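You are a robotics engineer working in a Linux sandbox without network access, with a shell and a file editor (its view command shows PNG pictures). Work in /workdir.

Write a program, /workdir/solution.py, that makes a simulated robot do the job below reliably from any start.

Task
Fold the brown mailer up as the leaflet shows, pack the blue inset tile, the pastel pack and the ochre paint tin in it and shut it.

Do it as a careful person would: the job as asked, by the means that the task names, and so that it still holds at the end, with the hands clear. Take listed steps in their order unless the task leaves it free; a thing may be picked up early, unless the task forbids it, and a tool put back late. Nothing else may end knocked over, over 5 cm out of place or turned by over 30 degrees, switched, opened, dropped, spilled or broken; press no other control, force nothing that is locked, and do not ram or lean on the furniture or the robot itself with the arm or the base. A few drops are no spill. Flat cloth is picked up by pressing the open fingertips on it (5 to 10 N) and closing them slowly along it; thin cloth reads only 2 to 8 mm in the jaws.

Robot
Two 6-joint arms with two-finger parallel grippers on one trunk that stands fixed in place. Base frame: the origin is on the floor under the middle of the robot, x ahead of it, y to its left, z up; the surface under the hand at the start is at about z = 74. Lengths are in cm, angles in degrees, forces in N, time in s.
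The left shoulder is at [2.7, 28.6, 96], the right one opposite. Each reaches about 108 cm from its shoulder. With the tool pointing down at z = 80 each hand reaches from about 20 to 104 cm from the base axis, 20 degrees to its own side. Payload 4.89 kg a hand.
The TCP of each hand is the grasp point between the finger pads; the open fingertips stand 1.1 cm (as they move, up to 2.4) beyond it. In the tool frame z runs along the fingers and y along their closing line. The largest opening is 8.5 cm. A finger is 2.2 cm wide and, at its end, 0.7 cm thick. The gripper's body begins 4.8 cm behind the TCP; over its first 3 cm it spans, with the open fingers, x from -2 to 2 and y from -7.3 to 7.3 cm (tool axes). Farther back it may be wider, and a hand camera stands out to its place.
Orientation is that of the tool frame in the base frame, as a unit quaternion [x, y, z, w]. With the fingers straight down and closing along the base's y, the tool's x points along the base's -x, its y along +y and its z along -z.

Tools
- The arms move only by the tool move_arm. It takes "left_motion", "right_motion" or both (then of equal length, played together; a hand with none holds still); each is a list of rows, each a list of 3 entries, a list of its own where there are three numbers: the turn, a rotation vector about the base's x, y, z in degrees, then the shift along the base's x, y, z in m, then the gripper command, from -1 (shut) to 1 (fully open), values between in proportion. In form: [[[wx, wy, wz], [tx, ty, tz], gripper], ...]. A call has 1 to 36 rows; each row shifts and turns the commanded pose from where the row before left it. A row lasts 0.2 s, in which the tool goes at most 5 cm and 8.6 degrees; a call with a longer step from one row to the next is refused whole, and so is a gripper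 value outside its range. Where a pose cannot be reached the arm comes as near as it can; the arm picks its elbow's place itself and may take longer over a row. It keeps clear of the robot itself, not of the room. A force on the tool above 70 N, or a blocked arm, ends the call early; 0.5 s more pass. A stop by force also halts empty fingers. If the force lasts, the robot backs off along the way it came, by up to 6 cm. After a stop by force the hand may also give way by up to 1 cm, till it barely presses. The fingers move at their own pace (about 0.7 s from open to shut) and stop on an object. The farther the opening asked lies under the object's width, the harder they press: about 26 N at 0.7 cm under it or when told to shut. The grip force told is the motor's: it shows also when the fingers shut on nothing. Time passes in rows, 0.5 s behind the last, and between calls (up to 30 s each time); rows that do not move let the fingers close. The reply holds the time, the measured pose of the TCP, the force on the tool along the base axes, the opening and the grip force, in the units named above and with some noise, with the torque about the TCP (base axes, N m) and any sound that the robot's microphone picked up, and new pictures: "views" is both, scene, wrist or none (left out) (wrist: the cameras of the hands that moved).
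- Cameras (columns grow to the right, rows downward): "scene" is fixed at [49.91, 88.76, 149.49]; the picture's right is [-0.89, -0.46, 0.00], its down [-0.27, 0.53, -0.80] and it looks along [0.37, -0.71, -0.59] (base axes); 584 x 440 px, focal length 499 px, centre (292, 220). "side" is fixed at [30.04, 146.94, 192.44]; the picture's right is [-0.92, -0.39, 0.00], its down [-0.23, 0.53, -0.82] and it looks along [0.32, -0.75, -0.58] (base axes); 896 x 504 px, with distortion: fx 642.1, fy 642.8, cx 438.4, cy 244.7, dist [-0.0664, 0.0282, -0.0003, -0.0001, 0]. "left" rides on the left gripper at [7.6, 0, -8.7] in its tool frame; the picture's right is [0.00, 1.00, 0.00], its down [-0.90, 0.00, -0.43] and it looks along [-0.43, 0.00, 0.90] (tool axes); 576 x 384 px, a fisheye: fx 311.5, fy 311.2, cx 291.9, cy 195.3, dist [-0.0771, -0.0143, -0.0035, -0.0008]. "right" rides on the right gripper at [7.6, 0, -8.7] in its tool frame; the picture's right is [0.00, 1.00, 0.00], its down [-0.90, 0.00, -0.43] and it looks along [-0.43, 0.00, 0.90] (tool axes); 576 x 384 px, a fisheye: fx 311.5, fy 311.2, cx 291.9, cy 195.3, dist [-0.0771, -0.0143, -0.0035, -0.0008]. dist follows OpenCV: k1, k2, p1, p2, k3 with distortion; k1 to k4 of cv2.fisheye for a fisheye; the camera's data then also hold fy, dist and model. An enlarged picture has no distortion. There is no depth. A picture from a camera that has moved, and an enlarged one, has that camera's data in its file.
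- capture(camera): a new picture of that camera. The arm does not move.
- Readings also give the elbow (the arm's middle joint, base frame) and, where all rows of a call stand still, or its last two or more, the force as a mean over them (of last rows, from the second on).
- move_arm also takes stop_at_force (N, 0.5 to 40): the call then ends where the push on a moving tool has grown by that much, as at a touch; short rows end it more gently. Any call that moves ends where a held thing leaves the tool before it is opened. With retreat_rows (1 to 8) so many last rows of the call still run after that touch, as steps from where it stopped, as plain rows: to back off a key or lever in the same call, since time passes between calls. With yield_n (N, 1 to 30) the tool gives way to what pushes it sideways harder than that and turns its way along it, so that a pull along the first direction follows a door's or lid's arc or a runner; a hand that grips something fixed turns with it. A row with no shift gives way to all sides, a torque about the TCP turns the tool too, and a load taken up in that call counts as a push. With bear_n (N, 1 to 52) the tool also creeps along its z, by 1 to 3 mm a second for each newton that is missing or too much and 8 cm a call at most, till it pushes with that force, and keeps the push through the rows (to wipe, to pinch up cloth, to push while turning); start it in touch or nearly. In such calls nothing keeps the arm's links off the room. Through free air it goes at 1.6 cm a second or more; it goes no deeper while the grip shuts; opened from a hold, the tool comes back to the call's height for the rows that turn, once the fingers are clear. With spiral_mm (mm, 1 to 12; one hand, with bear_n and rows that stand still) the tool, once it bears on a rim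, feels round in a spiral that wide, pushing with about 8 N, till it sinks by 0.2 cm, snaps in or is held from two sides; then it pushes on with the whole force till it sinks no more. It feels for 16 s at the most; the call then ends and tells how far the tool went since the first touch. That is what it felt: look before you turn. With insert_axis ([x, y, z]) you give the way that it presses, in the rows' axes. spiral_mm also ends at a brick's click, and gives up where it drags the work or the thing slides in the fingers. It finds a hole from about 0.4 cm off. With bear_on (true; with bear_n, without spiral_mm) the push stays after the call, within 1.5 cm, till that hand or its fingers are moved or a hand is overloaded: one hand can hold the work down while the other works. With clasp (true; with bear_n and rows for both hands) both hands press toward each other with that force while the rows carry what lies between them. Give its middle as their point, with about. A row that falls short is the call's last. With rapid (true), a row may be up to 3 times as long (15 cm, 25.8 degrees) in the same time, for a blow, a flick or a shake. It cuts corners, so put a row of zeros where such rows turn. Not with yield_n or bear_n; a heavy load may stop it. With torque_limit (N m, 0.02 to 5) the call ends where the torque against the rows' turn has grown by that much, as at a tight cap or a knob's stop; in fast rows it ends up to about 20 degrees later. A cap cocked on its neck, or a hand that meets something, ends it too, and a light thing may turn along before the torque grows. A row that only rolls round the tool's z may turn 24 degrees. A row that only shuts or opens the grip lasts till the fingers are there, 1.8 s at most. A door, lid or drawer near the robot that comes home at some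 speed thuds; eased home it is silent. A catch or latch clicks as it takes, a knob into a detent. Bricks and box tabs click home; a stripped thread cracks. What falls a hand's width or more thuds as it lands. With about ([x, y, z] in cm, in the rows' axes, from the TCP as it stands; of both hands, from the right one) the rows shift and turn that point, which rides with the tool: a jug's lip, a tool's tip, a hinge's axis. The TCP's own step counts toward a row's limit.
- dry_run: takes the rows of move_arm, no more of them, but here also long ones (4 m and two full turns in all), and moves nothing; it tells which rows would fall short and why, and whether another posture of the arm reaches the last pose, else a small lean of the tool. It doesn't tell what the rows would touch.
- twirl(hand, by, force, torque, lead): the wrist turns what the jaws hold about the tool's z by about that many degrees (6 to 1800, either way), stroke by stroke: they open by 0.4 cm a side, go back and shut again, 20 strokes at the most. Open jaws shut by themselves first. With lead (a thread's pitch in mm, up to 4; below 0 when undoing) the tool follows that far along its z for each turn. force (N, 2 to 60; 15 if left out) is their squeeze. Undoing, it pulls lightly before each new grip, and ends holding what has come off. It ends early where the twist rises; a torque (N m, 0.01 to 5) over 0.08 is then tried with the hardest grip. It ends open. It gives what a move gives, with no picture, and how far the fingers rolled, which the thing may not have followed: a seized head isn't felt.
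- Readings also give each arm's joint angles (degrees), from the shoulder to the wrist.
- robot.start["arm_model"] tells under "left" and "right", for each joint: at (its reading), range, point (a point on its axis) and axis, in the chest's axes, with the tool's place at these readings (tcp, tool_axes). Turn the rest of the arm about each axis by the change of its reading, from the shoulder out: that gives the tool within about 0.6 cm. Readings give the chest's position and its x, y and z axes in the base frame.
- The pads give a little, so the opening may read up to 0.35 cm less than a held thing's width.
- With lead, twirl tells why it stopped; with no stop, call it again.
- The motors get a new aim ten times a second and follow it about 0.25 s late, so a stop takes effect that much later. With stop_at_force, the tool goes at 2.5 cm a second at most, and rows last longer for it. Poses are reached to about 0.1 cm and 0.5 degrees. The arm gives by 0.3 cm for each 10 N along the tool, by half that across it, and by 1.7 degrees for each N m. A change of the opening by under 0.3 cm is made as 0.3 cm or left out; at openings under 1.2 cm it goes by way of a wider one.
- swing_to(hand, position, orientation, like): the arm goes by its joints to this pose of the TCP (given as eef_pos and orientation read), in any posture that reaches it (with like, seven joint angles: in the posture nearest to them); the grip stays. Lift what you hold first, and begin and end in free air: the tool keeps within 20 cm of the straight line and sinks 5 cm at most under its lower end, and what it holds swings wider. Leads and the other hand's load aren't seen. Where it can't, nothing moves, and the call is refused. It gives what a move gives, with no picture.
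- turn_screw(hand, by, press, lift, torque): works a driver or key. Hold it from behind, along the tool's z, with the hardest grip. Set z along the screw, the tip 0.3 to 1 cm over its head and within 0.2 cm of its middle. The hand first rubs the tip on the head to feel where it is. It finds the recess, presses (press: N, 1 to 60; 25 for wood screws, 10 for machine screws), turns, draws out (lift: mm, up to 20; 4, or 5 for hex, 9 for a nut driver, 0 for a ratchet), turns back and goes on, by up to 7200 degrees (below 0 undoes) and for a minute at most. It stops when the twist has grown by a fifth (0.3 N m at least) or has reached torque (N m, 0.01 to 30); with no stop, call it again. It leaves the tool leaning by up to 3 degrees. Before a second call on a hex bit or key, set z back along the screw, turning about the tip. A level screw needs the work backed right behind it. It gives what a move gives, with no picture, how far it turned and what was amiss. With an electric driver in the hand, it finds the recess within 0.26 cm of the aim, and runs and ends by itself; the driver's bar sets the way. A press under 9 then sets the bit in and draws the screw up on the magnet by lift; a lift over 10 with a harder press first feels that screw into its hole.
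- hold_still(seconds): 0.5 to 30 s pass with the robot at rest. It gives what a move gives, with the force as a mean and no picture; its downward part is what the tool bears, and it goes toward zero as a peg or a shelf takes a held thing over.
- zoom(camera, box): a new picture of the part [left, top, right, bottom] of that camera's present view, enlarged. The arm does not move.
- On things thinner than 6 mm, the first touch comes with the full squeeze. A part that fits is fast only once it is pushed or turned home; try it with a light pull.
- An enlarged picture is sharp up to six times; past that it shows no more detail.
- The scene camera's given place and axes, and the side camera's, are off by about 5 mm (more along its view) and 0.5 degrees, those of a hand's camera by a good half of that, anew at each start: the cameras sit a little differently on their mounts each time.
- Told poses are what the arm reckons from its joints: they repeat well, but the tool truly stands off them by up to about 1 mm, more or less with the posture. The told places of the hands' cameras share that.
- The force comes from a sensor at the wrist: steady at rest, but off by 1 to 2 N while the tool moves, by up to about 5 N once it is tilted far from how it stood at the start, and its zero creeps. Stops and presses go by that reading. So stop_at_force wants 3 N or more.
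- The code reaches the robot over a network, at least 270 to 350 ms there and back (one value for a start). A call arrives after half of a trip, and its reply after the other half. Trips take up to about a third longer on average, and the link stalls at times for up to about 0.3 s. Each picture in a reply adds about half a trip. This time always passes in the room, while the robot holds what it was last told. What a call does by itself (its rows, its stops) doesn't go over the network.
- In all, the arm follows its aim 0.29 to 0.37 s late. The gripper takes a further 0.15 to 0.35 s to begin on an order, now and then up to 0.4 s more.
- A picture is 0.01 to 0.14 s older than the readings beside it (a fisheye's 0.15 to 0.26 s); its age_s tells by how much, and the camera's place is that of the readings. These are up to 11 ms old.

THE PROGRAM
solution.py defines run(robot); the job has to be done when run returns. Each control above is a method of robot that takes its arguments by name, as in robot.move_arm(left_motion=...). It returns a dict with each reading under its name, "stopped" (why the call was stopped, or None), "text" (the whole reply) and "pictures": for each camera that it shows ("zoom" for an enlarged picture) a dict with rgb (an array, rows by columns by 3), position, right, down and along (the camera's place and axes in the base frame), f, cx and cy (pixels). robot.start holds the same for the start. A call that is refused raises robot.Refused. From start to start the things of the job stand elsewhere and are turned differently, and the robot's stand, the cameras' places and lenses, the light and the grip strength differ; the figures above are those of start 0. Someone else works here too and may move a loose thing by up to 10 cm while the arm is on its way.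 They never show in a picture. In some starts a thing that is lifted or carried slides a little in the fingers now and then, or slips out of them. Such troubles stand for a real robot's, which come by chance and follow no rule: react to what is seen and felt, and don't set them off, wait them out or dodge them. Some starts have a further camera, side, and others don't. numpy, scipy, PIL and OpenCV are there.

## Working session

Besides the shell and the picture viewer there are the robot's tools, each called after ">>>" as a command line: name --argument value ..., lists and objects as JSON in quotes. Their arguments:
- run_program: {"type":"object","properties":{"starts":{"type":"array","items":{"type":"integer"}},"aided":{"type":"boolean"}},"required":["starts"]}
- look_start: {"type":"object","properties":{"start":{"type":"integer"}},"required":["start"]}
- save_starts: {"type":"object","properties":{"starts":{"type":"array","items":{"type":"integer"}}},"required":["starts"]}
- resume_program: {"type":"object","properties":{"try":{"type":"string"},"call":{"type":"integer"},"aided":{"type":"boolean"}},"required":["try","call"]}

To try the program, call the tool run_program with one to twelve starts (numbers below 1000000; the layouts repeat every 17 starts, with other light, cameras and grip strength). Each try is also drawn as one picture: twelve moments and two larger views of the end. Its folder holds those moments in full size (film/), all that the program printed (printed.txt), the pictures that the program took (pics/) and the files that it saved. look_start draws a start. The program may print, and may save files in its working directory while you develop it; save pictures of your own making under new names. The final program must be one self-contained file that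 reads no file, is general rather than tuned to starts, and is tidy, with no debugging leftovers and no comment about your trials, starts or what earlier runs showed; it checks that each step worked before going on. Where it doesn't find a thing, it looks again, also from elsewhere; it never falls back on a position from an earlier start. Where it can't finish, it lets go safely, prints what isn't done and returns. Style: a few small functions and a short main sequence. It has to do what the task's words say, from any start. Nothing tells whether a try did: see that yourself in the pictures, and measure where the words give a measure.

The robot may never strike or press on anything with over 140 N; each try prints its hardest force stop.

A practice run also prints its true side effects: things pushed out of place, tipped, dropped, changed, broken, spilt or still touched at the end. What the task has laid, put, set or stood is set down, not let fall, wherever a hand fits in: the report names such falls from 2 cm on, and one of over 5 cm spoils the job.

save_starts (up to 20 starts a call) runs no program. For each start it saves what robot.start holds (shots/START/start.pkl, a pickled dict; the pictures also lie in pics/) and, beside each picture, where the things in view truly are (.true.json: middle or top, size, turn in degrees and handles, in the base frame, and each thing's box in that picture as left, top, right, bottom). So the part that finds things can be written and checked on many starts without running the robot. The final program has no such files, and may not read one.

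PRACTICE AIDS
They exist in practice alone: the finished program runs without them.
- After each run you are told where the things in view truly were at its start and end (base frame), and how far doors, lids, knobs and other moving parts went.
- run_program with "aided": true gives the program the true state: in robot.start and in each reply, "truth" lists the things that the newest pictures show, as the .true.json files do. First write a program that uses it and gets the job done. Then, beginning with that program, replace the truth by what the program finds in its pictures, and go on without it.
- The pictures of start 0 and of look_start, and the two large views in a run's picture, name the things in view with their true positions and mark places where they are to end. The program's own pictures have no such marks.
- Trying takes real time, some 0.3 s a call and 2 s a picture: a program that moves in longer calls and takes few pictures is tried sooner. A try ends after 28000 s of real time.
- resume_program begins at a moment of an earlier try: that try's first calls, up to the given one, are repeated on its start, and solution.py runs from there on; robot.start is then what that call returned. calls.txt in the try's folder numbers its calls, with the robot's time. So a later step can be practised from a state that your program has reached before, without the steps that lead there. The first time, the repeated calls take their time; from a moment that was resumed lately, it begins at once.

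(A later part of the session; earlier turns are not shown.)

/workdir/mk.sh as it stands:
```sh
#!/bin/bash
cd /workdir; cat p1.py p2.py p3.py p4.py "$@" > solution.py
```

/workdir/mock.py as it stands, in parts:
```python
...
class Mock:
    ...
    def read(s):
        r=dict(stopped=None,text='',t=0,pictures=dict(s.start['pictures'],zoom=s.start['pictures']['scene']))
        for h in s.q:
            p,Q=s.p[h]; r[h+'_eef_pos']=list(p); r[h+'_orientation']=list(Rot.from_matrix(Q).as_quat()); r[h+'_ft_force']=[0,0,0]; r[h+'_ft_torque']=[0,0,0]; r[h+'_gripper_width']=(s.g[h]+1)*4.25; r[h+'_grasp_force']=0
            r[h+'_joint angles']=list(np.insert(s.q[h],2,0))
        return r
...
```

```bash
cd /workdir && ./mk.sh && wc -l solution.py && cmp solution.py old/good_044.py && sed -n 1,330p solution.py
```

```text
960 solution.py
"""Fold the brown mailer, pack the tile, the pastels and the paint tin in it, and shut it.

Lengths are in cm and angles in degrees. A pose on the table is (x, y, heading). The mailer's
own frame lies under the middle of its floor: u runs toward the lid, v to the left, z up.
"""
from collections import namedtuple
from contextlib import suppress

import cv2
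import numpy as np
from scipy.spatial import ConvexHull
from scipy.spatial.transform import Rotation

LEFT, RIGHT = 1, -1
HANDS = {LEFT: "left", RIGHT: "right"}
X, Y, Z = np.eye(3)
BASE = np.zeros(3)
TABLE = 74.0
OPEN = 8.5
TILE, PACK, TIN = "blue inset tile", "pastel pack", "ochre paint tin"


class Unfinished(Exception):
    """A step did not work."""


def require(condition, complaint):
    if not condition:
        raise Unfinished(complaint)


# ---------------------------------------------------------------- geometry

def sin(degrees):
    return np.sin(np.radians(degrees))


def cos(degrees):
    return np.cos(np.radians(degrees))


def turn(axis, degrees):
    return Rotation.from_rotvec(np.multiply(axis, degrees), degrees=True).as_matrix()


def span(start, end, step=8):
    return np.linspace(start, end, int(np.ceil(abs(end - start) / step)) + 1)


def to_base(pose, points):
    return np.asarray(points) @ turn(Z, pose[2]).T + [pose[0], pose[1], TABLE]


def to_local(pose, points):
    return (np.asarray(points) - [pose[0], pose[1], TABLE]) @ turn(Z, pose[2])


def slant(side, forward=0, inward=0, spin=0):
    """Tool axes: the fingers point down, tipped forward and toward the other hand's side."""
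    return turn(X, -side * inward) @ turn(Y, -forward) @ turn(Z, side * spin) @ np.diag([-1, 1, -1])


def tip_length(gap):
    """How far the fingertips stand beyond the TCP at this opening."""
    return np.sqrt(5.7 ** 2 - (gap / 2 - 0.6) ** 2) - 3.27


def tip_drop(axes):
    """How far the lowest corner of the shut fingertips lies under their middle."""
    return 1.1 * abs(axes[2, 0]) + 0.65 * abs(axes[2, 1])


# ---------------------------------------------------------------- the robot

Aim = namedtuple("Aim", "tcp axes gap")
View = namedtuple("View", "side rgb position axes lens")


def rotation_between(start, end):
    return Rotation.from_matrix(end.axes @ start.axes.T).as_rotvec(degrees=True)


def subdivide(start, way, step, twist):
    """The way as aims that lie one row apart."""
    aims = []
    for end in way:
        shift, rotation = end.tcp - start.tcp, rotation_between(start, end)
        count = int(np.ceil(max(np.linalg.norm(shift) / step, np.linalg.norm(rotation) / twist, 1)))
        aims += [Aim(start.tcp + shift * k, turn(rotation, k) @ start.axes, end.gap)
                 for k in np.arange(1, count + 1) / count]
        start = end
    return aims


def as_rows(start, aims):
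    return [[rotation_between(a, b).tolist(), ((b.tcp - a.tcp) / 100).tolist(), 2 * b.gap / OPEN - 1]
            for a, b in zip([start] + aims, aims)]


class Cell:
    """The robot, and what is known of the things before it."""

    def __init__(self, robot):
        self.robot, self.reply = robot, robot.start
        self.aims = {side: self.measured(side, min(self.width(side), OPEN)) for side in HANDS}
        self.mounts = {side: np.zeros(6) for side in HANDS}
        self.gains = {side: np.ones(3, np.float32) for side in HANDS}
        self.box = BASE
        self.places = {}
        self.bare = None
        self.clicks = 0

    def width(self, side):
        return self.reply[HANDS[side] + "_gripper_width"]

    def force(self, side):
        return np.array(self.reply[HANDS[side] + "_ft_force"])

    def measured(self, side, gap):
        axes = Rotation.from_quat(self.reply[HANDS[side] + "_orientation"]).as_matrix()
        return Aim(np.array(self.reply[HANDS[side] + "_eef_pos"]), axes, gap)

    def at(self, u, v, z, axes, gap=0.0, frame=None):
        """The aim that has the fingertips at this point of the frame, else of the mailer."""
        frame = self.box if frame is None else frame
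        axes = turn(Z, frame[2]) @ axes
        return Aim(to_base(frame, [u, v, z]) - tip_length(gap) * axes[:, 2], axes, gap)

    def shifted(self, side, by):
        return self.aims[side]._replace(tcp=self.aims[side].tcp + by)

    def call(self, plans, options):
        """Play one call's rows; return why it was stopped, if it was."""
        rows = {HANDS[side] + "_motion": as_rows(self.aims[side], plan) for side, plan in plans.items()}
        self.reply = self.robot.move_arm(**rows, **options)
        self.clicks += self.reply["text"].count("click")
        self.aims.update({side: plan[-1] for side, plan in plans.items()})
        stopped = self.reply["stopped"] or ""
        if stopped or "bear_n" in options or "out of reach" in self.reply["text"]:
            self.aims = {side: self.measured(side, aim.gap) if stopped or side in plans else aim
                         for side, aim in self.aims.items()}
        require("passed its limit" not in stopped, "a hand met something hard")
        return stopped

    def move_both(self, ways, step=4.0, twist=8.0, **options):
        """Move the hands through their ways, by step cm and twist degrees a row; False if stopped."""
        plans = {side: subdivide(self.aims[side], way, step, twist) for side, way in ways.items()}
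        count = max(map(len, plans.values()))
        plans = {side: plan + plan[-1:] * (count - len(plan)) for side, plan in plans.items()}
        held = {side: [aim] for side, aim in self.aims.items()}
        stopped = self.call({side: plan[:36] for side, plan in plans.items()}, options)
        if "left the tool" in stopped:
            row = min(int(stopped.split("row")[1].split()[0].strip(":,")), count - 1)
            return self.move_both({**held, **{side: plan[row:] for side, plan in plans.items()}}, 4.5, 8.5, **options)
        if count > 36 and not stopped:
            return self.move_both({side: plan[36:] for side, plan in plans.items()}, 4.5, 8.5, **options)
        return not stopped

    def move(self, side, way, step=4.0, twist=8.0, **options):
        return self.move_both({side: way}, step, twist, **options)

    def grip(self, side, gap):
        self.move(side, [self.aims[side]._replace(gap=gap)])
        return self.width(side)

    def pinch(self, side):
        """Shut the fingers; return the thickness of what is between them."""
        self.grip(side, 0)
        return self.grip(side, 0)

    def wait(self, seconds):
        self.reply = self.robot.hold_still(seconds=seconds)

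    def view(self, side):
        picture = self.robot.capture(camera=HANDS[side])["pictures"][HANDS[side]]
        axes = np.column_stack([picture[name] for name in ("right", "down", "along")])
        return View(side, picture["rgb"].astype(np.float32), np.array(picture["position"]), axes, picture)

    def corrected(self, view):
        """The view corrected for its camera's colour cast and for how that sits on the hand."""
        shift, rotation = self.mounts[view.side].reshape(2, 3)
        return view._replace(rgb=view.rgb * self.gains[view.side], position=view.position + view.axes @ shift,
                             axes=view.axes @ Rotation.from_rotvec(rotation).as_matrix())


# ---------------------------------------------------------------- seeing

# solids: convex parts in the thing's frame; colour: the channel that outweighs another, and by
# what share at the least and for certain; headings: those that the thing is looked for in;
# share: how much of the solids' outlines has to show.
Thing = namedtuple("Thing", "solids colour headings share", defaults=[0.5])


def prism(half_outline, height):
    """A solid that is symmetric about the u axis."""
    return np.array([(u, side * v, z) for u, v in half_outline for side in HANDS for z in (0, height)])


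def block(length, width, height):
    return prism([(-length / 2, width / 2), (length / 2, width / 2)], height)


TABLE_COLOUR = np.array([102, 95, 86])
BROWN = (0, 2, 0.15, 0.25)
SIDE_FLAPS = [block(13.2, 33.4, 0.3), prism([(-6.2, 16.7), (-5.85, 23.5), (5.85, 23.5), (6.2, 16.7)], 0.3)]
END_WALLS = [prism([(end * 6.8, 16.05), (end * 11, 16.05), (end * 12.3, 13.7), (end * 12.7, 10)], 0.3)
             for end in (-1, 1)]
LID = [prism([(12.7, 9.1), (13.5, 10.8), (15.3, 12.6), (17.9, 14.55), (22.3, 14.55), (24.3, 9.1)], 0.3),
       prism([(24, 8.7), (28.8, 8.7), (30.4, 8.1), (31, 6.5)], 0.3)]
BLANK = Thing(SIDE_FLAPS + END_WALLS + LID, BROWN, span(-60, 60, 4), 0.18)
FLAPS = Thing(SIDE_FLAPS, BROWN, span(-12, 12, 3), 0.18)
TRAY = Thing([block(13.2, 20.9, 6.55)], BROWN, span(-36, 36, 3))
ITEMS = {
    TIN: Thing([prism([(2.4 * cos(a), 2.4 * sin(a)) for a in span(15, 165, 30)], 1.7)], (1, 2, 0.33, 0.45), [0]),
    PACK: Thing([block(8, 4.2, 1.7)], (0, 1, 0.28, 0.40), span(-90, 80, 10)),
    TILE: Thing([block(5, 5, 1.6)], (2, 0, 0.15, 0.30), span(-40, 40, 10)),
}
CELL = 0.4
GRID = np.stack(np.meshgrid(np.arange(44, 112, CELL), np.arange(-62, 62, CELL), TABLE, indexing="ij"), -1)[:, :, 0]


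def sample(view, image, points):
    """The image's values where the fisheye view shows these points; nan outside of it."""
    x, y, z = np.moveaxis((points - view.position) @ view.axes, -1, 0)
    lens, radius = view.lens, np.hypot(x, y) + 1e-9
    angle = np.arctan2(radius, z)
    scale = angle * np.polyval([*lens["dist"][::-1], 1], angle ** 2) / radius
    columns, rows = lens["f"] * scale * x + lens["cx"] - 0.5, lens["fy"] * scale * y + lens["cy"] - 0.5
    values = cv2.remap(image, columns.astype(np.float32), rows.astype(np.float32), cv2.INTER_LINEAR,
                       borderValue=np.nan)
    return np.where(angle < 1.0, values, np.nan)


def shows(view, colour, points):
    """From 0 to 1, how well the view shows the colour at these points."""
    more, less, least, certain = colour
    a, b = view.rgb[..., more], view.rgb[..., less]
    return sample(view, np.clip(((a - b) / (a + b + 20) - least) / (certain - least), 0, 1), points)


def chart(views, colour, height):
    """Where the level at this height over the table shows the colour."""
    return np.nan_to_num(np.fmax.reduce([shows(view, colour, GRID + height * Z) for view in views]))


def balance(views, side):
    """The gains that give the table, on this hand's side of the blank, its usual colour."""
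    beside = (abs(GRID[..., 0] - 77) < 14) & (abs(side * GRID[..., 1] - 43) < 11)
    seen = [[sample(view, view.rgb[..., channel], GRID)[beside] for view in views if view.side == side]
            for channel in range(3)]
    return np.float32(TABLE_COLOUR / np.nanmedian(seen, axis=(1, 2)))


def stencil(thing, heading):
    """Weights that are positive on the thing's footprint and negative around it."""
    radius = int(max(np.linalg.norm(solid, axis=1).max() for solid in thing.solids) / CELL) + 6
    inside = np.zeros((2 * radius + 1, 2 * radius + 1), np.float32)
    for solid in thing.solids:
        corners = (solid @ turn(Z, heading).T)[:, 1::-1] / CELL + radius
        cv2.fillConvexPoly(inside, cv2.convexHull(np.round(corners).astype(np.int32)), 1)
    around = cv2.dilate(inside, np.ones((9, 9))) - inside
    return inside / inside.sum() - around / around.sum()


def best_match(views, thing, near, within):
    """The rough pose in which the thing's footprint best matches the views."""
    shown = chart(views, thing.colour, thing.solids[0][:, 2].max())
    if thing.colour != BROWN:
        shown = cv2.morphologyEx(shown, cv2.MORPH_CLOSE, cv2.getStructuringElement(cv2.MORPH_ELLIPSE, (11, 11)))
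    allowed = np.linalg.norm(GRID[..., :2] - near[:2], axis=-1) < within
    scores = np.array([cv2.filter2D(shown, -1, stencil(thing, heading)) * allowed for heading in thing.headings])
    best = np.unravel_index(scores.argmax(), scores.shape)
    return np.array([*GRID[best[1:]][:2], thing.headings[best[0]]]), scores[best]


def outline(view, solids):
    """Points along the solids' outlines in this view, and the outward direction at each."""
    points, outward = [], []
    for solid in solids:
        rays = solid - view.position
        rays = rays[ConvexHull(rays[:, :2] / -rays[:, 2:]).vertices]
        for a, b in zip(rays, np.roll(rays, -1, axis=0)):
            count, normal = int(np.linalg.norm(b - a) / 0.3), np.cross(a, b)
            points += [view.position + a + (b - a) * (k + 0.5) / count for k in range(count)]
            outward += [normal / np.linalg.norm(normal)] * count
    return np.array(points), np.array(outward)


def edges(view, thing, pose, reach):
    """Outline points, their outward directions, and how far out the picture's edge lies (or nan)."""
    points, outward = outline(view, [to_base(pose, solid) for solid in thing.solids])
    offsets = np.arange(-reach - 0.3, reach + 0.31, 0.03)
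    tint = cv2.GaussianBlur(view.rgb[..., thing.colour[0]] - view.rgb[..., thing.colour[1]], (0, 0), 0.7)
    profiles = sample(view, tint, points[:, None] + outward[:, None] * offsets[:, None])
    profiles = np.maximum.accumulate(profiles[:, ::-1], axis=1)[:, ::-1]
    drops = np.nan_to_num(profiles[:, :-12] - profiles[:, 12:])
    best = drops.argmax(axis=1)
    found = (drops.max(axis=1) > 18) & (best > 0) & (best < drops.shape[1] - 1)
    return points, outward, np.where(found, offsets[best + 6], np.nan)


def refine(cell, views, thing, pose, calibrate=False):
    """Fit the pose, and with calibrate the cameras' mounts, to the edges in the views.

    Returns the pose and the share of the outline that lies on an edge in the best view."""
    firmness = np.array([0.01, 0.01, 0.1] + ([0.3] * 3 + [20] * 3) * 2) * 3
    size = 15 if calibrate else 3
    for reach in (1.5, 1.0, 0.6, 0.4, 0.3, 0.3):
        rows, gaps, shares = [], [], []
        for view in map(cell.corrected, views):
            points, outward, gap = edges(view, thing, pose, reach)
            lever = np.cross(points - to_base(pose, BASE), outward)[:, 2:]
            mount = -np.hstack([outward @ view.axes, np.cross(points - view.position, outward) @ view.axes])
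            rows += [np.hstack([outward[:, :2], lever] + [mount * (view.side == side) for side in HANDS])]
            gaps += [gap]
            shares += [np.mean(abs(gap) < 0.2)]
        rows, gaps = np.vstack(rows), np.concatenate(gaps)
        weights = np.nan_to_num(1 / np.hypot(1, gaps / (0.3 * reach)))
        known = np.concatenate([np.zeros(3), *cell.mounts.values()])
        change = np.linalg.lstsq(np.vstack([rows * weights[:, None], np.diag(firmness)])[:, :size],
                                 np.r_[np.nan_to_num(gaps) * weights, -firmness * known], rcond=None)[0]
        pose = pose + [change[0], change[1], np.degrees(change[2])]
        for side, correction in zip(HANDS, change[3:].reshape(-1, 6)):
            cell.mounts[side] += correction
    return pose, max(shares)


def locate(cell, views, thing, near, within, calibrate=False):
    """The thing's pose, or None if the views don't show it that close to near."""
    pose, score = best_match([cell.corrected(view) for view in views], thing, near, within)
```

```bash
cd /workdir && sed -n 330,660p solution.py
```

```text
    pose, score = best_match([cell.corrected(view) for view in views], thing, near, within)
    if score < 0.15:
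        return None
    pose, share = refine(cell, views, thing, pose, calibrate)
    return pose if share > thing.share else None


def table_edge(views):
    """The x at which the brown floor gives way to the grey table."""
    profile = chart(views, BROWN, 0)[:70, abs(GRID[0, :, 1]) < 45].mean(axis=1)
    drops = profile[:-3] - profile[3:]
    require(drops.max() > 0.2, "the table's edge is not to be seen")
    return GRID[drops.argmax(), 0, 0] + 1.5 * CELL



def bare_table(views):
    """Where some view shows grey, and nothing brown or red lies within 4 cm."""
    brown = np.nan_to_num(np.fmin.reduce([shows(view, BROWN, GRID) for view in views]), nan=1)
    return cv2.dilate(cv2.blur(brown, (5, 5)), np.ones((21, 21))) < 0.6

# ---------------------------------------------------------------- folding the tray

END_HINGE, SIDE_HINGE, WING_HINGE, RIM = 6.4, 10.3, 9.1, 6.6
CORE = 0.15
UPRIGHT = slant(LEFT)


def pushing(cell, point, push, axes):
    """The aim with the shut fingertips behind the card at this point, to push it that way."""
    x, y, z = axes.T @ push
    depth = CORE + 1.1 * abs(x) + max(0.65 * abs(y), 1.25 * abs(y) - 0.6 * z)
    return cell.at(*(point - depth * push), axes)


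def rest(cell, side):
    return cell.at(-3, side * 29, 16, UPRIGHT)


def press_floor(cell, u, v, axes, depth):
    """Hold the blank down with the left fingertips."""
    touching = 2 * CORE + tip_drop(axes)
    cell.move(LEFT, [cell.at(u, v, touching + 0.5, axes)])
    cell.move(LEFT, [cell.at(u, v, touching - depth, axes)], step=0.4)
    require(cell.force(LEFT)[2] > 5, "the blank is not held down")


def set_crease(cell, side, seconds, way_back):
    """Hold the card bent until its crease has set, and back off; return how hard it pushed."""
    cell.wait(seconds)
    loaded = cell.force(side)
    cell.move(side, way_back, step=2)
    cell.wait(1)
    return np.linalg.norm(loaded - cell.force(side))


def drag(cell, goal):
    """Slide the blank toward the goal under both hands' fingertips; it follows about half way."""
    def over_flaps(z):
        return {side: [cell.at(0, side * 19.5, z, turn(Z, -cell.box[2]) @ UPRIGHT)] for side in HANDS}

    spots = [[0, side * 19.5, 0] for side in HANDS]
    strokes = to_base(goal, spots) - to_base(cell.box, spots)
    strokes *= min(1.7, 10 / np.linalg.norm(strokes, axis=1).max())
    cell.move_both(over_flaps(4))
    if cell.move_both(over_flaps(0.7), step=0.5, stop_at_force=10):
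        cell.move_both({side: [cell.aims[side]] * 3 for side in HANDS}, bear_n=7)
        cell.move_both({side: [cell.shifted(side, by)] for side, by in zip(HANDS, strokes)}, step=1.5, bear_n=7)
    cell.move_both({side: [cell.shifted(side, 6 * Z)] for side in HANDS})


def lifting(cell, hinge, v, radius, overlap, angles):
    """Aims that raise what lies before a hinge on the side of the right fingers."""
    axes = slant(RIGHT, 33)
    offset = [hinge, v, CORE] + overlap * axes[:, 2] + 1.1 * axes[:, 0]
    return [cell.at(*(offset + turn(Y, a) @ [-radius, 0, -CORE]), axes) for a in angles]


def raise_lid_part(cell):
    """Bend the blank at the back wall's foot and press its floor down, so that the lid lifts."""
    below = slant(RIGHT, 33)
    cell.move_both({LEFT: [cell.at(10, 3, 6, UPRIGHT)], RIGHT: [cell.at(-16, -4, z, below) for z in (6, -2.5)]})
    press_floor(cell, 10, 3, UPRIGHT, 0.75)
    way = lifting(cell, END_HINGE, -4, 19.1, 2, span(-3.5, 52, 5))
    cell.move(RIGHT, way, step=2)
    felt = set_crease(cell, RIGHT, 3, way[:3:-1])
    cell.move(RIGHT, [cell.at(-17, -8, 6, below), cell.at(-10, -24, 16, UPRIGHT)], step=3)
    require(felt > 0.4, "the blank was not lifted")

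    def on_floor(angle):
        axes = slant(LEFT, np.interp(angle, [5, 30], [70, 45]))
        return cell.at(END_HINGE - 11.3 * cos(angle), -4, 11.3 * sin(angle) + 2 * CORE + tip_drop(axes), axes)

    cell.move(LEFT, [cell.at(10, 3, 10, UPRIGHT), cell.at(2, -1, 13, slant(LEFT, 30)), on_floor(42)])
    cell.move(LEFT, [on_floor(angle) for angle in span(42, 3)], step=1.5)
    press_floor(cell, -4.9, -4, slant(LEFT, 70), 1.0)


def fold_back_wall(cell):
    """Bend the back wall far over the floor; it springs back to upright."""
    def behind(angle):
        radius = np.interp(angle, [100, 128, 140], [14.5, 8.5, 7.3])
        v = np.interp(angle, [100, 125, 140], [-12.3, -9.3, -6.5])
        point = [END_HINGE, v, CORE] + turn(Y, -angle) @ [radius, 0, -1.3 - 1.3 * max(0, cos(angle))]
        return cell.at(*point, slant(RIGHT, 0, np.interp(angle, [128, 146], [58, 30]), 90))

    axes = slant(RIGHT, 0, 58, 90)
    cell.move(RIGHT, [cell.at(14, -22, 12, axes), cell.at(21, -19, 4, axes), *map(behind, span(20, 140, 6))], step=2)
    cell.move(RIGHT, [behind(angle) for angle in span(140, 158, 4)], step=1)
    felt = set_crease(cell, RIGHT, 8, [behind(angle) for angle in span(158, 78, 6)])
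    cell.move(RIGHT, [cell.at(15, -22, 13, axes)], step=2)
    require(felt > 2, "the back wall was not folded")


def fold_front_wall(cell):
    holding, below = slant(LEFT, 14, 20), slant(RIGHT, 33)
    cell.move_both({LEFT: [cell.at(-5, -4, 4, slant(LEFT, 65)), cell.at(2.2, 2.5, 4, holding)],
                    RIGHT: [cell.at(-4, -26, 14, UPRIGHT), cell.at(-16, -18, 8, below)]})
    press_floor(cell, 2.2, 2.5, holding, 1.0)
    cell.move(RIGHT, [cell.at(-16, -4.5, z, below) for z in (2, -2.5)])
    over = lifting(cell, -END_HINGE, -4.5, 4.6, 0, span(50, 142))
    cell.move(RIGHT, lifting(cell, -END_HINGE, -4.5, 6.3, 2, span(-10, 48)) + over, step=1)
    require(set_crease(cell, RIGHT, 5, over[:0:-1]) > 2, "the front wall was not folded")


def fold_ear(cell, side, end):
    """Bend an ear of the back wall (end 1) or of the front wall (end -1) inward; True if it was felt."""
    up = turn(Y, 4 if end > 0 else -10) @ Z
    pivot, way = [end * END_HINGE, side * 10, CORE] + 2.2 * up, []
    for angle in span(-54 if end > 0 else -25, 155, 11):
        along = turn(up, end * side * angle) @ (side * Y)
        axes = slant(side, 5, 35) if end < 0 else \
            slant(side, np.interp(angle, [0, 70], [0, 17]), np.interp(angle, [50, 120], [52, 40]))
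        way.append(pushing(cell, pivot + 4.2 * along, end * side * np.cross(up, along), axes))
    outside = slant(side, 5, 45)
    cell.move(side, [cell.at(0, side * 22, 8, outside), cell.at(0.5 + end * 12, side * 21, 7, outside)])
    if end > 0:
        cell.move(side, [cell.at(12.5, side * 13.5, 3.5, slant(side, 0, 52))])
    cell.move(side, way[:1])
    cell.move(side, way, step=1.5)
    felt = set_crease(cell, side, 5, way[:-9:-1])
    cell.move(side, way[-9:-11:-1] + [cell.at(0, side * 22, 8, outside)], step=2)
    return felt > 0.3


def fold_ears(cell, side):
    for end in (1, -1):
        require(any(fold_ear(cell, side, end) for _ in range(2)), f"a {HANDS[side]} ear was not folded")


def turn_wing(cell, side, far, settled):
    """Grip the lid's wing, set the back wall upright by it, and bend it so far that it keeps the settled angle."""
    def at_wing(angle, gap=0.0, radius=2.0, back=0.0):
        swing = turn(Z, side * angle)
        point = [END_HINGE + back, side * WING_HINGE, 13.3] + side * radius * swing[:, 1]
        return cell.at(*point, swing @ slant(side, 0, 65, -90), gap)

    cell.move(side, [rest(cell, side), at_wing(0, 6.5, 11, 1), at_wing(0, 6.5, 2.6, 1)])
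    require(0.1 < cell.pinch(side) < 0.6, f"the {HANDS[side]} wing is not in the grip")
    cell.move(side, [at_wing(angle) for angle in span(0, far, 5)], step=1.5)
    cell.wait(4)
    cell.move(side, [at_wing(angle) for angle in span(far, settled, 5)], step=2)
    cell.move(side, [at_wing(settled, 3)])
    cell.move(side, [at_wing(settled, 3, 9), at_wing(0, 3, 11)], step=2)


def hold_front_wall(cell):
    """Hand the mailer over from the left fingertips to the right hand's grip."""
    axes = slant(RIGHT, 0, 0, -90)
    cell.move(RIGHT, [cell.at(*point, axes, 6) for point in
                      [(-7, -12, 13), (-7, -5.5, 10), (-7, -5.5, 3.3), (-END_HINGE, -5.5, 3.3)]])
    cell.grip(RIGHT, 0)
    cell.move(RIGHT, [cell.shifted(RIGHT, -0.15 * Z)])
    require(0.1 < cell.width(RIGHT) < 0.6, "the front wall is not standing")
    cell.move(LEFT, [cell.at(1, 3, 9, slant(LEFT, 14, 20)), cell.at(0, 18, 11, slant(LEFT, 5, 30))])


def hold_side_wall(cell, side, u=0.0, forward=0.0):
    axes = slant(side, forward)
    cell.move(side, [cell.at(*point, axes, 3.8) for point in
                     [(u - 1, side * 13, 12), (u, side * 9.95, 8), (u, side * 9.95, 3.3)]])
    require(0.6 < cell.pinch(side) < 1.3, f"the {HANDS[side]} wall is not a double wall")


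def let_go(cell, side):
    cell.grip(side, 3)
    cell.move(side, [cell.shifted(side, -9 * cell.aims[side].axes[:, 2]), rest(cell, side)])


def at_side(cell, side, inward, z, lean, gap=0.0):
    """The aim with the inner finger's tip this far inward of the side wall's foot."""
    axes = slant(side, 0, lean)
    return cell.at(*([0, side * (SIDE_HINGE - inward), z] + side * axes[:, 1] * gap / 2), axes, gap)


def raise_side(cell, side):
    """Tip the mailer to get a finger under the side flap, then bring the flap up and over."""
    def carrying(angle):
        along = np.array([-cos(angle), sin(angle)])
        point = 13.2 * along + 1.8 * np.array([sin(42), -cos(42)]) if angle < 48 else 11.4 * along
        return at_side(cell, side, *(point + [-1.3 * cos(42), CORE - 1.3 * sin(42)]), 42)

    def over(angle, lean, gap):
        return at_side(cell, side, 5.1 * sin(angle) - 0.4 * cos(angle), 6.45 + 5.1 * cos(angle) + 0.3 * sin(angle),
                       lean, gap)

    level, foot = cell.aims[-side], to_base(cell.box, [0, -side * SIDE_HINGE, 0])
    tip = turn(turn(Z, cell.box[2]) @ X, side * 11)
    tipped = Aim(foot + tip @ (level.tcp - foot), tip @ level.axes, 0)
    cell.move_both({-side: [tipped], side: [at_side(cell, side, -17, 8, 42), at_side(cell, side, -16.5, 1.6, 42)]},
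                   step=3, twist=3)
    cell.move(side, [at_side(cell, side, -11.9, 1.6, 42)], step=2)
    cell.move(-side, [level], twist=3)
    cell.move(side, [carrying(angle) for angle in span(19, 70)], step=1.5)
    cell.move(side, [over(angle, np.interp(angle, [10, 50], [42, 35]), 0) for angle in span(10, 50)], step=1)
    cell.move(side, [over(50, 35, gap) for gap in np.linspace(0, 7, 13)])
    cell.move(side, [over(angle, np.interp(angle, [50, 90], [35, 28]), 7) for angle in span(50, 90)], step=1)


def roll_side(cell, side):
    """Squeeze the inner wall down over the ears, and press it until its tabs click."""
    def squeezing(angle):
        radius, lean = np.interp(angle, [0, 30, 72, 90], [4.5, 5.2, 5.4, 4.7]), np.interp(angle, [0, 40], [28, 0])
        inward = 0.7 + radius * cos(angle) + CORE * sin(angle)
        gap = (inward + np.interp(angle, [0, 40, 90], [1, 0.35, 0.15])) / cos(lean)
        return at_side(cell, side, inward, 6.35 - radius * sin(angle) + CORE * cos(angle), lean, gap)

    clicks = cell.clicks
    for start, end in ((0, 40), (40, 70), (70, 80), (80, 90)):
        cell.move(side, [squeezing(angle) for angle in span(start, end, 4)], step=0.7)
    require(cell.pinch(side) < 1.3, f"the {HANDS[side]} inner wall did not go down")
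    cell.grip(side, 3.4)
    cell.move(side, [cell.shifted(side, 8 * Z)])
    cell.grip(side, 0)
    cell.move(side, [cell.at(0, side * 9.8, z, UPRIGHT) for z in (9, 7.3)])
    cell.move(side, [cell.at(0, side * 9.8, 5.7, UPRIGHT)], step=0.2)
    cell.wait(1)
    cell.move(side, [cell.at(0, side * 9.8, 9, UPRIGHT)])
    require(cell.clicks > clicks, f"the {HANDS[side]} wall's tabs did not click")


def fold_side(cell, side):
    """Bend the wing back out of the side flap's way, and roll that flap into a double wall."""
    turn_wing(cell, side, -30, -12)
    cell.move(side, [rest(cell, side)])
    raise_side(cell, side)
    roll_side(cell, side)


# ---------------------------------------------------------------- shutting

LID_HINGE = np.array([END_HINGE, 0, RIM - CORE])


def squeeze_wing(cell, side):
    """Squeeze the bent wing toward the lid between the fingers; True if it went all the way."""
    def at_wing(angle):
        swing = turn(Z, -side * np.interp(angle, [55, 90, 130], [35, 25, 0]))
        axes, across = swing @ slant(side, 0, 70, -90), swing[:, 0]
        along = turn(Z, side * angle) @ (side * Y)
        push = side * np.cross(Z, along)
        gap = (4 * sin(angle) + np.interp(angle, [55, 90, 130], [1.3, 0.9, 0.35])) / across[0]
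        depth = CORE + 1.1 * abs(axes[:, 0] @ push) + 0.9 * max(0, -across @ push)
        return cell.at(*([END_HINGE, side * WING_HINGE, 12] + 4 * along - depth * push + across * gap / 2), axes, gap)

    outside = cell.at(6, side * 19, 12, slant(side, 0, 65, -90), 4)
    cell.move(side, [outside, at_wing(35)])
    cell.move(side, [at_wing(angle) for angle in span(35, 90, 5)], step=1)
    cell.move(side, [at_wing(angle) for angle in span(90, 157, 4)], step=1)
    cell.wait(7)
    squeezed = cell.width(side) < cell.aims[side].gap + 0.6
    cell.move(side, [at_wing(angle) for angle in span(157, 75, 6)] + [outside], step=2)
    return squeezed


def fold_wing(cell, side):
    turn_wing(cell, side, 100, 56)
    require(any(squeeze_wing(cell, side) for _ in range(3)), f"the {HANDS[side]} wing was not folded")
    cell.move(side, [rest(cell, side)])


def pinning(cell, height):
    """The left fingers lying on the left wall's rim, out of the lid's way."""
    axes = turn(Z, 15) @ slant(LEFT, 0, 78, 90)
    return cell.at(*([0, SIDE_HINGE, RIM + height] + 1.1 * axes[:, 0]), axes)


def pin_rim(cell):
    cell.move(LEFT, [cell.at(-2, 18, 11, slant(LEFT, 15, 70, 90)), pinning(cell, 2), pinning(cell, 0.4)])
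    cell.move(LEFT, [pinning(cell, -0.9)], step=0.4)
    cell.move(LEFT, [cell.shifted(LEFT, -0.15 * Y)])
    require(cell.force(LEFT)[2] > 8, "the mailer is not held down")


def flap_point(lid, flap, v, radius):
    return LID_HINGE + v * Y + turn(Y, -lid) @ (12.4 * Z + turn(Y, -flap) @ (radius * Z))


def crease_flap(cell):
    """Grip the tuck flap and bend it inward, leaning the lid back meanwhile."""
    def at_flap(angle, gap=0.0, radius=2.2):
        lid = np.interp(angle, [68, 116], [0, -32])
        axes = turn(Y, -lid - angle) @ slant(RIGHT, 0, 28, -90)
        return cell.at(*flap_point(lid, angle, 1, radius), axes, gap)

    cell.move(RIGHT, [cell.at(-4, -22, 28, UPRIGHT), at_flap(0, 6, 9), at_flap(0, 6, 2.9)])
    require(0.1 < cell.pinch(RIGHT) < 0.6, "the tuck flap is not in the grip")
    cell.move(RIGHT, [at_flap(angle) for angle in span(0, 116, 5)], step=2)
    cell.wait(7)
    cell.move(RIGHT, [at_flap(angle) for angle in span(116, 68, 5)], step=2)
    cell.move(RIGHT, [at_flap(68, 3)])
    cell.move(RIGHT, [at_flap(68, 3, 9)], step=2)


def lower_lid(cell):
    """Bend the lid down until its wings are inside; it springs back half way."""
    def on_lid(angle):
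        return pushing(cell, LID_HINGE + turn(Y, -angle) @ [0, 2, 10.7], turn(Y, -angle) @ -X, slant(RIGHT, -4))

    cell.move(RIGHT, [cell.at(0, 0, 28, slant(RIGHT, 30, 0, -45)), cell.at(10.5, 2, 23, UPRIGHT), on_lid(-14)])
    free = cell.move(RIGHT, [on_lid(angle) for angle in span(-14, 76, 5)], step=1.5, stop_at_force=12)
    require(free, "the lid's wings do not go in")
    cell.wait(1)
    cell.move(RIGHT, [on_lid(angle) for angle in span(76, 35)], step=2)


def tuck_flap(cell):
    """Steer the flap in behind the front wall and press the lid down."""
    def on_flap(lid, flap):
        axes = slant(RIGHT, np.interp(lid + flap, [90, 165], [0, 60]), 0, -90)
        return pushing(cell, flap_point(lid, flap, 4.5, 3.7), turn(Y, -lid - flap) @ -X, axes)
```

```bash
cd /workdir && sed -n 660,960p solution.py
```

```text
        return pushing(cell, flap_point(lid, flap, 4.5, 3.7), turn(Y, -lid - flap) @ -X, axes)

    stages = [(42, 55), (48, 75), (51, 95), (53, 114), (62, 114), (68, 112)]
    upright, pressing = slant(RIGHT, 0, 0, -90), slant(RIGHT, 10, 0, -90)
    cell.move(RIGHT, [cell.at(-4, 4.5, 21, upright), on_flap(*stages[0])], step=2)
    cell.move(RIGHT, [on_flap(*angles) for a, b in zip(stages, stages[1:]) for angles in np.linspace(a, b, 7)[1:]],
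              step=1)
    cell.move(RIGHT, [cell.shifted(RIGHT, -4 * cell.aims[RIGHT].axes[:, 2])], step=1)
    cell.move(RIGHT, [cell.at(-10, 0, 15, upright), cell.at(-4, 0, 14, pressing)])
    cell.move(RIGHT, [cell.at(-4.5, 0, 6.4, pressing)], step=0.5, stop_at_force=15)
    cell.wait(6)
    cell.move(RIGHT, [cell.at(-4.5, 0, 9, pressing)], step=0.5)
    cell.move(RIGHT, [cell.at(-4.5, 0, 21, pressing), rest(cell, RIGHT)])


def is_shut(cell):
    """Take the left hand off the rim, and look across the lid for card that stands above it."""
    cell.move(LEFT, [pinning(cell, 3), cell.at(-2, 17, 10, turn(Z, 10) @ slant(LEFT, 0, 70, 90))])
    cell.wait(3)
    view = cell.corrected(cell.view(LEFT))
    on_lid, over_lid = (to_base(cell.box, [[[u, v, z] for u in span(-5, -1, 0.3)]])
                        for v, z in ((-6, RIM), (-SIDE_HINGE, RIM + 0.8)))
    return shows(view, BROWN, on_lid).mean() > 0.5 > shows(view, BROWN, over_lid).mean()
# ---------------------------------------------------------------- looking about

# Where the fingertips stand for a look at the table: x, y, forward slant and spin.
VANTAGES = [(72, 22, -8, 0), (76, 22, 0, -90), (72, 24, -10, -45), (76, 36, 5, 0), (66, 38, -5, 0)]


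def look_from(cell, x, y, forward, spin):
    cell.move_both({side: [cell.at(x, side * y, 28, slant(side, forward, 0, spin), OPEN, BASE)] for side in HANDS})
    return [cell.view(side) for side in HANDS]


def search(cell, name, thing, views=(), calibrate=False):
    """The thing's pose from these views, or else from one vantage after another."""
    for vantage in [None] * bool(views) + VANTAGES:
        pose = locate(cell, look_from(cell, *vantage) if vantage else views, thing, (75, 0), 60, calibrate)
        if pose is not None:
            return pose
    raise Unfinished(f"the {name} is not to be found")


def survey(cell):
    """Find the blank and the items, calibrate the cameras on the blank, and choose its work pose."""
    views = [view for vantage in VANTAGES[:3] for view in look_from(cell, *vantage)]
    cell.gains = {side: balance(views, side) for side in HANDS}
    cell.box = search(cell, "mailer", BLANK, views, calibrate=True)
    cell.places = {name: search(cell, name, thing, views) for name, thing in ITEMS.items()}
    views = [cell.corrected(view) for view in views]
    cell.bare = bare_table(views)
    return np.array([table_edge(views[:2]) + 8.3, -4, 0])


def look_again(cell):
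    """Take the blank's pose anew, and that of the items which show beside it."""
    views = look_from(cell, *VANTAGES[0])
    cell.box = search(cell, "mailer", BLANK, views)
    for name, thing in ITEMS.items():
        seen = locate(cell, views, thing, cell.places[name], 14)
        if seen is not None:
            cell.places[name] = seen


def follow_box(cell, side, thing, v, z):
    """Look down on the mailer with one hand, and take its pose anew."""
    for u in (-2, -4, 0):
        cell.move(side, [cell.at(u, side * v, z, slant(side, -6), OPEN)])
        pose = locate(cell, [cell.view(side)], thing, cell.box, 12)
        if pose is not None:
            cell.box = pose
            return
    raise Unfinished("the mailer is not to be found")


# ---------------------------------------------------------------- handling the items

# u, v: the place in the mailer; forward: the fingers' slant, which keeps the hand off the lid;
# symmetry: the turn after which the item looks the same.
Packing = namedtuple("Packing", "u v forward symmetry")
PACKING = {TIN: Packing(3.1, 3.0, 22, 15), TILE: Packing(-2.6, 3.0, 0, 90), PACK: Packing(0.4, -3.4, 10, 180)}
LOW, HIGH = 2.6, 8.5


def half_size(name):
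    return ITEMS[name].solids[0].max(axis=0)[:2]


def clearance(cell, name, points):
    """The least distance from the points to the other items."""
    return min(np.linalg.norm(np.maximum(abs(to_local(pose, points)[:, :2]) - half_size(other), 0), axis=1).min()
               for other, pose in cell.places.items() if other != name)


def grip_frame(cell, side, name):
    """The item's pose, turned so that the fingers have room and the wrist an easy posture."""
    def cost(frame):
        fingers = to_base(frame, [[0, way * (half_size(name)[1] + 1.5), 0] for way in HANDS])
        return abs(frame[2] + side * 10) + 100 * max(0, 1.8 - clearance(cell, name, fingers))

    frames = [cell.places[name] + Z * turned for turned in range(-360, 360, PACKING[name].symmetry)]
    return min((frame for frame in frames if abs(frame[2] + side * 10) <= 100), key=cost)


def at_item(cell, side, name, frame, lift, gap=0.0):
    """The aim that grips the item when it stands in this frame, lifted by so much."""
    axes = slant(side, PACKING[name].forward)
    return cell.at(0, 0, lift + 0.3 + tip_drop(axes), axes, 2 * half_size(name)[1], frame)._replace(gap=gap)


def holds(cell, side, name):
    return abs(cell.width(side) - 2 * half_size(name)[1]) < 0.7


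def pick(cell, side, name):
    """Look at the item from close by and grip it; return the frame of the grip, or None."""
    for _ in range(3):
        above = at_item(cell, side, name, grip_frame(cell, side, name), 0, OPEN)
        cell.move(side, [above._replace(tcp=above.tcp - 11 * above.axes[:, 2])])
        expected, seen = cell.places[name], locate(cell, [cell.view(side)], ITEMS[name], cell.places[name], 14)
        if seen is None:
            return None
        cell.places[name] = seen
        if np.linalg.norm(seen[:2] - expected[:2]) < 1.5:
            break
    frame, gap = grip_frame(cell, side, name), 2 * half_size(name)[1] + 1.8
    cell.move(side, [at_item(cell, side, name, frame, 2.5, gap)])
    if cell.move(side, [at_item(cell, side, name, frame, 0, gap)], step=0.5, stop_at_force=8):
        cell.pinch(side)
        if holds(cell, side, name):
            return frame
    cell.grip(side, gap)
    cell.move(side, [cell.shifted(side, 10 * Z)])
    return None


def set_down(cell, side, name, frame, floor):
    """Lower the item until it stands and let go of it; False if it was lost, or found no room."""
    standing = at_item(cell, side, name, frame, floor - 0.05)
    if holds(cell, side, name):
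        cell.move(side, [standing], step=0.5, stop_at_force=5)
    if not holds(cell, side, name) or cell.aims[side].tcp[2] > standing.tcp[2] + 2.5:
        return False
    cell.grip(side, 2 * half_size(name)[1] + 0.7)
    cell.move(side, [at_item(cell, side, name, frame, 10, cell.aims[side].gap)], step=2)
    cell.places[name] = frame
    return True


def in_the_way(places, boxes, margin):
    """Which of these places the mailer or a hand would pass over, with the mailer in these poses."""
    u, v, _ = np.array([to_local(box, places) for box in boxes]).T
    return (abs(v) < np.interp(u, [9, 16], [30, 20]) + margin).any(axis=1)


def parking_spot(cell, side, name, boxes):
    """The nearest free spot on this hand's side, within its easy reach."""
    reached = (abs(GRID[..., 0] - boxes[-1][0] - 8.5) < 10.5) & (abs(side * GRID[..., 1] - 39) < 16)
    spots = GRID[::4, ::4][(cell.bare & reached)[::4, ::4]] * [1, 1, 0]
    spots = [spot for spot in spots[~in_the_way(spots, boxes, 6.5)] if clearance(cell, name, [spot]) > 8]
    require(spots, f"there is no room to put the {name} aside")
    return min(spots, key=lambda spot: np.linalg.norm(spot[:2] - cell.places[name][:2]))


def near_side(cell, name):
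    return LEFT if cell.places[name][1] > cell.box[1] else RIGHT


def clear_table(cell, goal):
    """Put the items aside that lie where the mailer is to be slid and folded."""
    boxes = np.linspace(cell.box, goal, 5)
    for _ in range(10):
        names = [name for name in ITEMS if in_the_way([cell.places[name]], boxes, half_size(name).max())[0]]
        if not names:
            return
        name, side = names[0], near_side(cell, names[0])
        frame = pick(cell, side, name)
        if frame is not None:
            spot = parking_spot(cell, side, name, boxes) + Z * frame[2]
            cell.move(side, [at_item(cell, side, name, place, LOW) for place in (frame, spot)], step=2)
            if set_down(cell, side, name, spot, 0):
                continue
            require(not holds(cell, side, name), f"the {name} finds no room")
        cell.places[name] = search(cell, name, ITEMS[name])
    raise Unfinished("the items could not be put aside")


def is_inside(cell, name):
    u, v, _ = to_local(cell.box, cell.places[name])
    return abs(u) < END_HINGE and abs(v) < SIDE_HINGE


def carry_in(cell, side, name, frame):
    """Carry the item low round the lid's wing, then over the side wall to its place, or else back."""
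    def in_box(u, v):
        return to_base(cell.box, [u, v, 0]) * [1, 1, 0] + Z * cell.box[2]

    u, v = PACKING[name][:2]
    way = [at_item(cell, side, name, place, lift) for place, lift in
           [(frame, LOW), (in_box(-2, side * 28), LOW), (in_box(-2, side * 21), LOW), (in_box(-2, side * 18), HIGH),
            (in_box(-2, v), HIGH), (in_box(u, v), HIGH)]]
    cell.move(side, way[:1], step=1.5)
    if holds(cell, side, name):
        cell.move(side, way, step=2.5)
    if not set_down(cell, side, name, in_box(u, v), 2 * CORE) and holds(cell, side, name):
        cell.move(side, way[::-1], step=2.5)
        require(set_down(cell, side, name, frame, 0) or not holds(cell, side, name), f"the {name} finds no room")


def pack(cell, name):
    """Bring the item into the mailer, and see that it lies there."""
    for _ in range(5):
        side = near_side(cell, name)
        frame = pick(cell, side, name)
        if frame is not None:
            carry_in(cell, side, name, frame)
        cell.move(side, [cell.shifted(side, 6 * Z), cell.at(-3, side * 20, 22, UPRIGHT, OPEN)])
        follow_box(cell, side, TRAY, 2, 22)
        cell.places[name] = search(cell, name, ITEMS[name], [cell.view(side)])
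        cell.move(side, [cell.at(-3, side * 20, 22, UPRIGHT), rest(cell, side)])
        if is_inside(cell, name):
            return
    raise Unfinished(f"the {name} could not be packed")


# ---------------------------------------------------------------- the job

def place_blank(cell):
    """Bring the blank square before the robot, its front wall over the table's edge."""
    goal = survey(cell)
    for _ in range(12):
        clear_table(cell, goal)
        if np.linalg.norm((goal - cell.box)[:2]) < 0.6 and abs(cell.box[2]) < 2:
            return
        drag(cell, goal)
        look_again(cell)
    raise Unfinished("the blank could not be slid into place")


def fold_tray(cell):
    raise_lid_part(cell)
    fold_back_wall(cell)
    fold_front_wall(cell)
    fold_ears(cell, RIGHT)
    hold_front_wall(cell)
    fold_ears(cell, LEFT)
    follow_box(cell, LEFT, FLAPS, 21, 16)
    fold_side(cell, LEFT)
    hold_side_wall(cell, LEFT)
    let_go(cell, RIGHT)
    fold_side(cell, RIGHT)
    cell.move(RIGHT, [rest(cell, RIGHT)])
    let_go(cell, LEFT)


def pack_items(cell):
    for name in PACKING:
        pack(cell, name)


def shut(cell):
    hold_side_wall(cell, RIGHT, -3.8, 15)
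    fold_wing(cell, LEFT)
    hold_side_wall(cell, LEFT, -3.8, 15)
    let_go(cell, RIGHT)
    fold_wing(cell, RIGHT)
    let_go(cell, LEFT)
    pin_rim(cell)
    crease_flap(cell)
    lower_lid(cell)
    tuck_flap(cell)
    if not is_shut(cell):
        pin_rim(cell)
        tuck_flap(cell)
        require(is_shut(cell), "the lid does not stay down")
    cell.move(LEFT, [rest(cell, LEFT)])


def withdraw(cell, side):
    """Set down what the hand still carries, let go, and take the hand up and away."""
    if cell.aims[side].gap == 0 and cell.width(side) > 3:
        cell.move(side, [cell.shifted(side, (TABLE + 2 - cell.aims[side].tcp[2]) * Z)], step=0.5, stop_at_force=5)
    if cell.width(side) > 0.1:
        cell.grip(side, min(cell.width(side) + 1.5, OPEN))
    back = -6 * cell.aims[side].axes[:, 2]
    cell.move(side, [cell.shifted(side, back + height * Z) for height in (4, 12)], step=2)


def run(robot):
    cell = Cell(robot)
    to_do = ["fold the mailer up", "pack the items", "shut the mailer"]
    try:
        place_blank(cell)
        for step in (fold_tray, pack_items, shut):
            step(cell)
            to_do.pop(0)
    except (Unfinished, robot.Refused) as trouble:
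        for side in (RIGHT, LEFT):
            with suppress(Unfinished, robot.Refused):
                withdraw(cell, side)
        print(f"Stopped, because {trouble}. Not done: {', '.join(to_do)}.")
```

```bash
cd /workdir && cat mk.sh && python3 - <<'E'
import re
s=open('p2.py').read()
s=s.replace("CELL\n\n\n\ndef bare_table","CELL\n\n\ndef bare_table")
s=s.rstrip('\n')+'\n'
open('p2.py','w').write(s)
for f in ('p1.py','p3.py','p4.py'):
    t=open(f).read()
    open(f,'w').write(t.strip('\n')+'\n')
for f in ('p1.py','p2.py','p3.py','p4.py'):
    t=open(f).read(); print(f, repr(t[:60]), repr(t[-40:]))
E
```

```text
#!/bin/bash
cd /workdir; cat p1.py p2.py p3.py p4.py "$@" > solution.py
p1.py '"""Fold the brown mailer, pack the tile, the pastels and the' 'tion.from_rotvec(rotation).as_matrix())\n'
p2.py '# ----------------------------------------------------------' 'rown, (5, 5)), np.ones((21, 21))) < 0.6\n'
p3.py '# ----------------------------------------------------------' '5 > shows(view, BROWN, over_lid).mean()\n'
p4.py '# ----------------------------------------------------------' 'ouble}. Not done: {\', \'.join(to_do)}.")\n'
```

```bash
cd /workdir && cat > mk.sh <<'E'
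#!/bin/bash
cd /workdir
{ cat p1.py; for f in p2.py p3.py p4.py "$@"; do printf '\n\n'; cat $f; done; } > solution.py
E
./mk.sh && python3 -m py_compile solution.py && diff solution.py old/good_044.py; python3 -m pyflakes solution.py 2>&1 | head; awk 'length>120' solution.py | wc -l; cp solution.py old/good_046.py
```

```text
344a345
> 
350d350
< 
683,684d682
< 
< 
python3.13: No module named pyflakes
0
```

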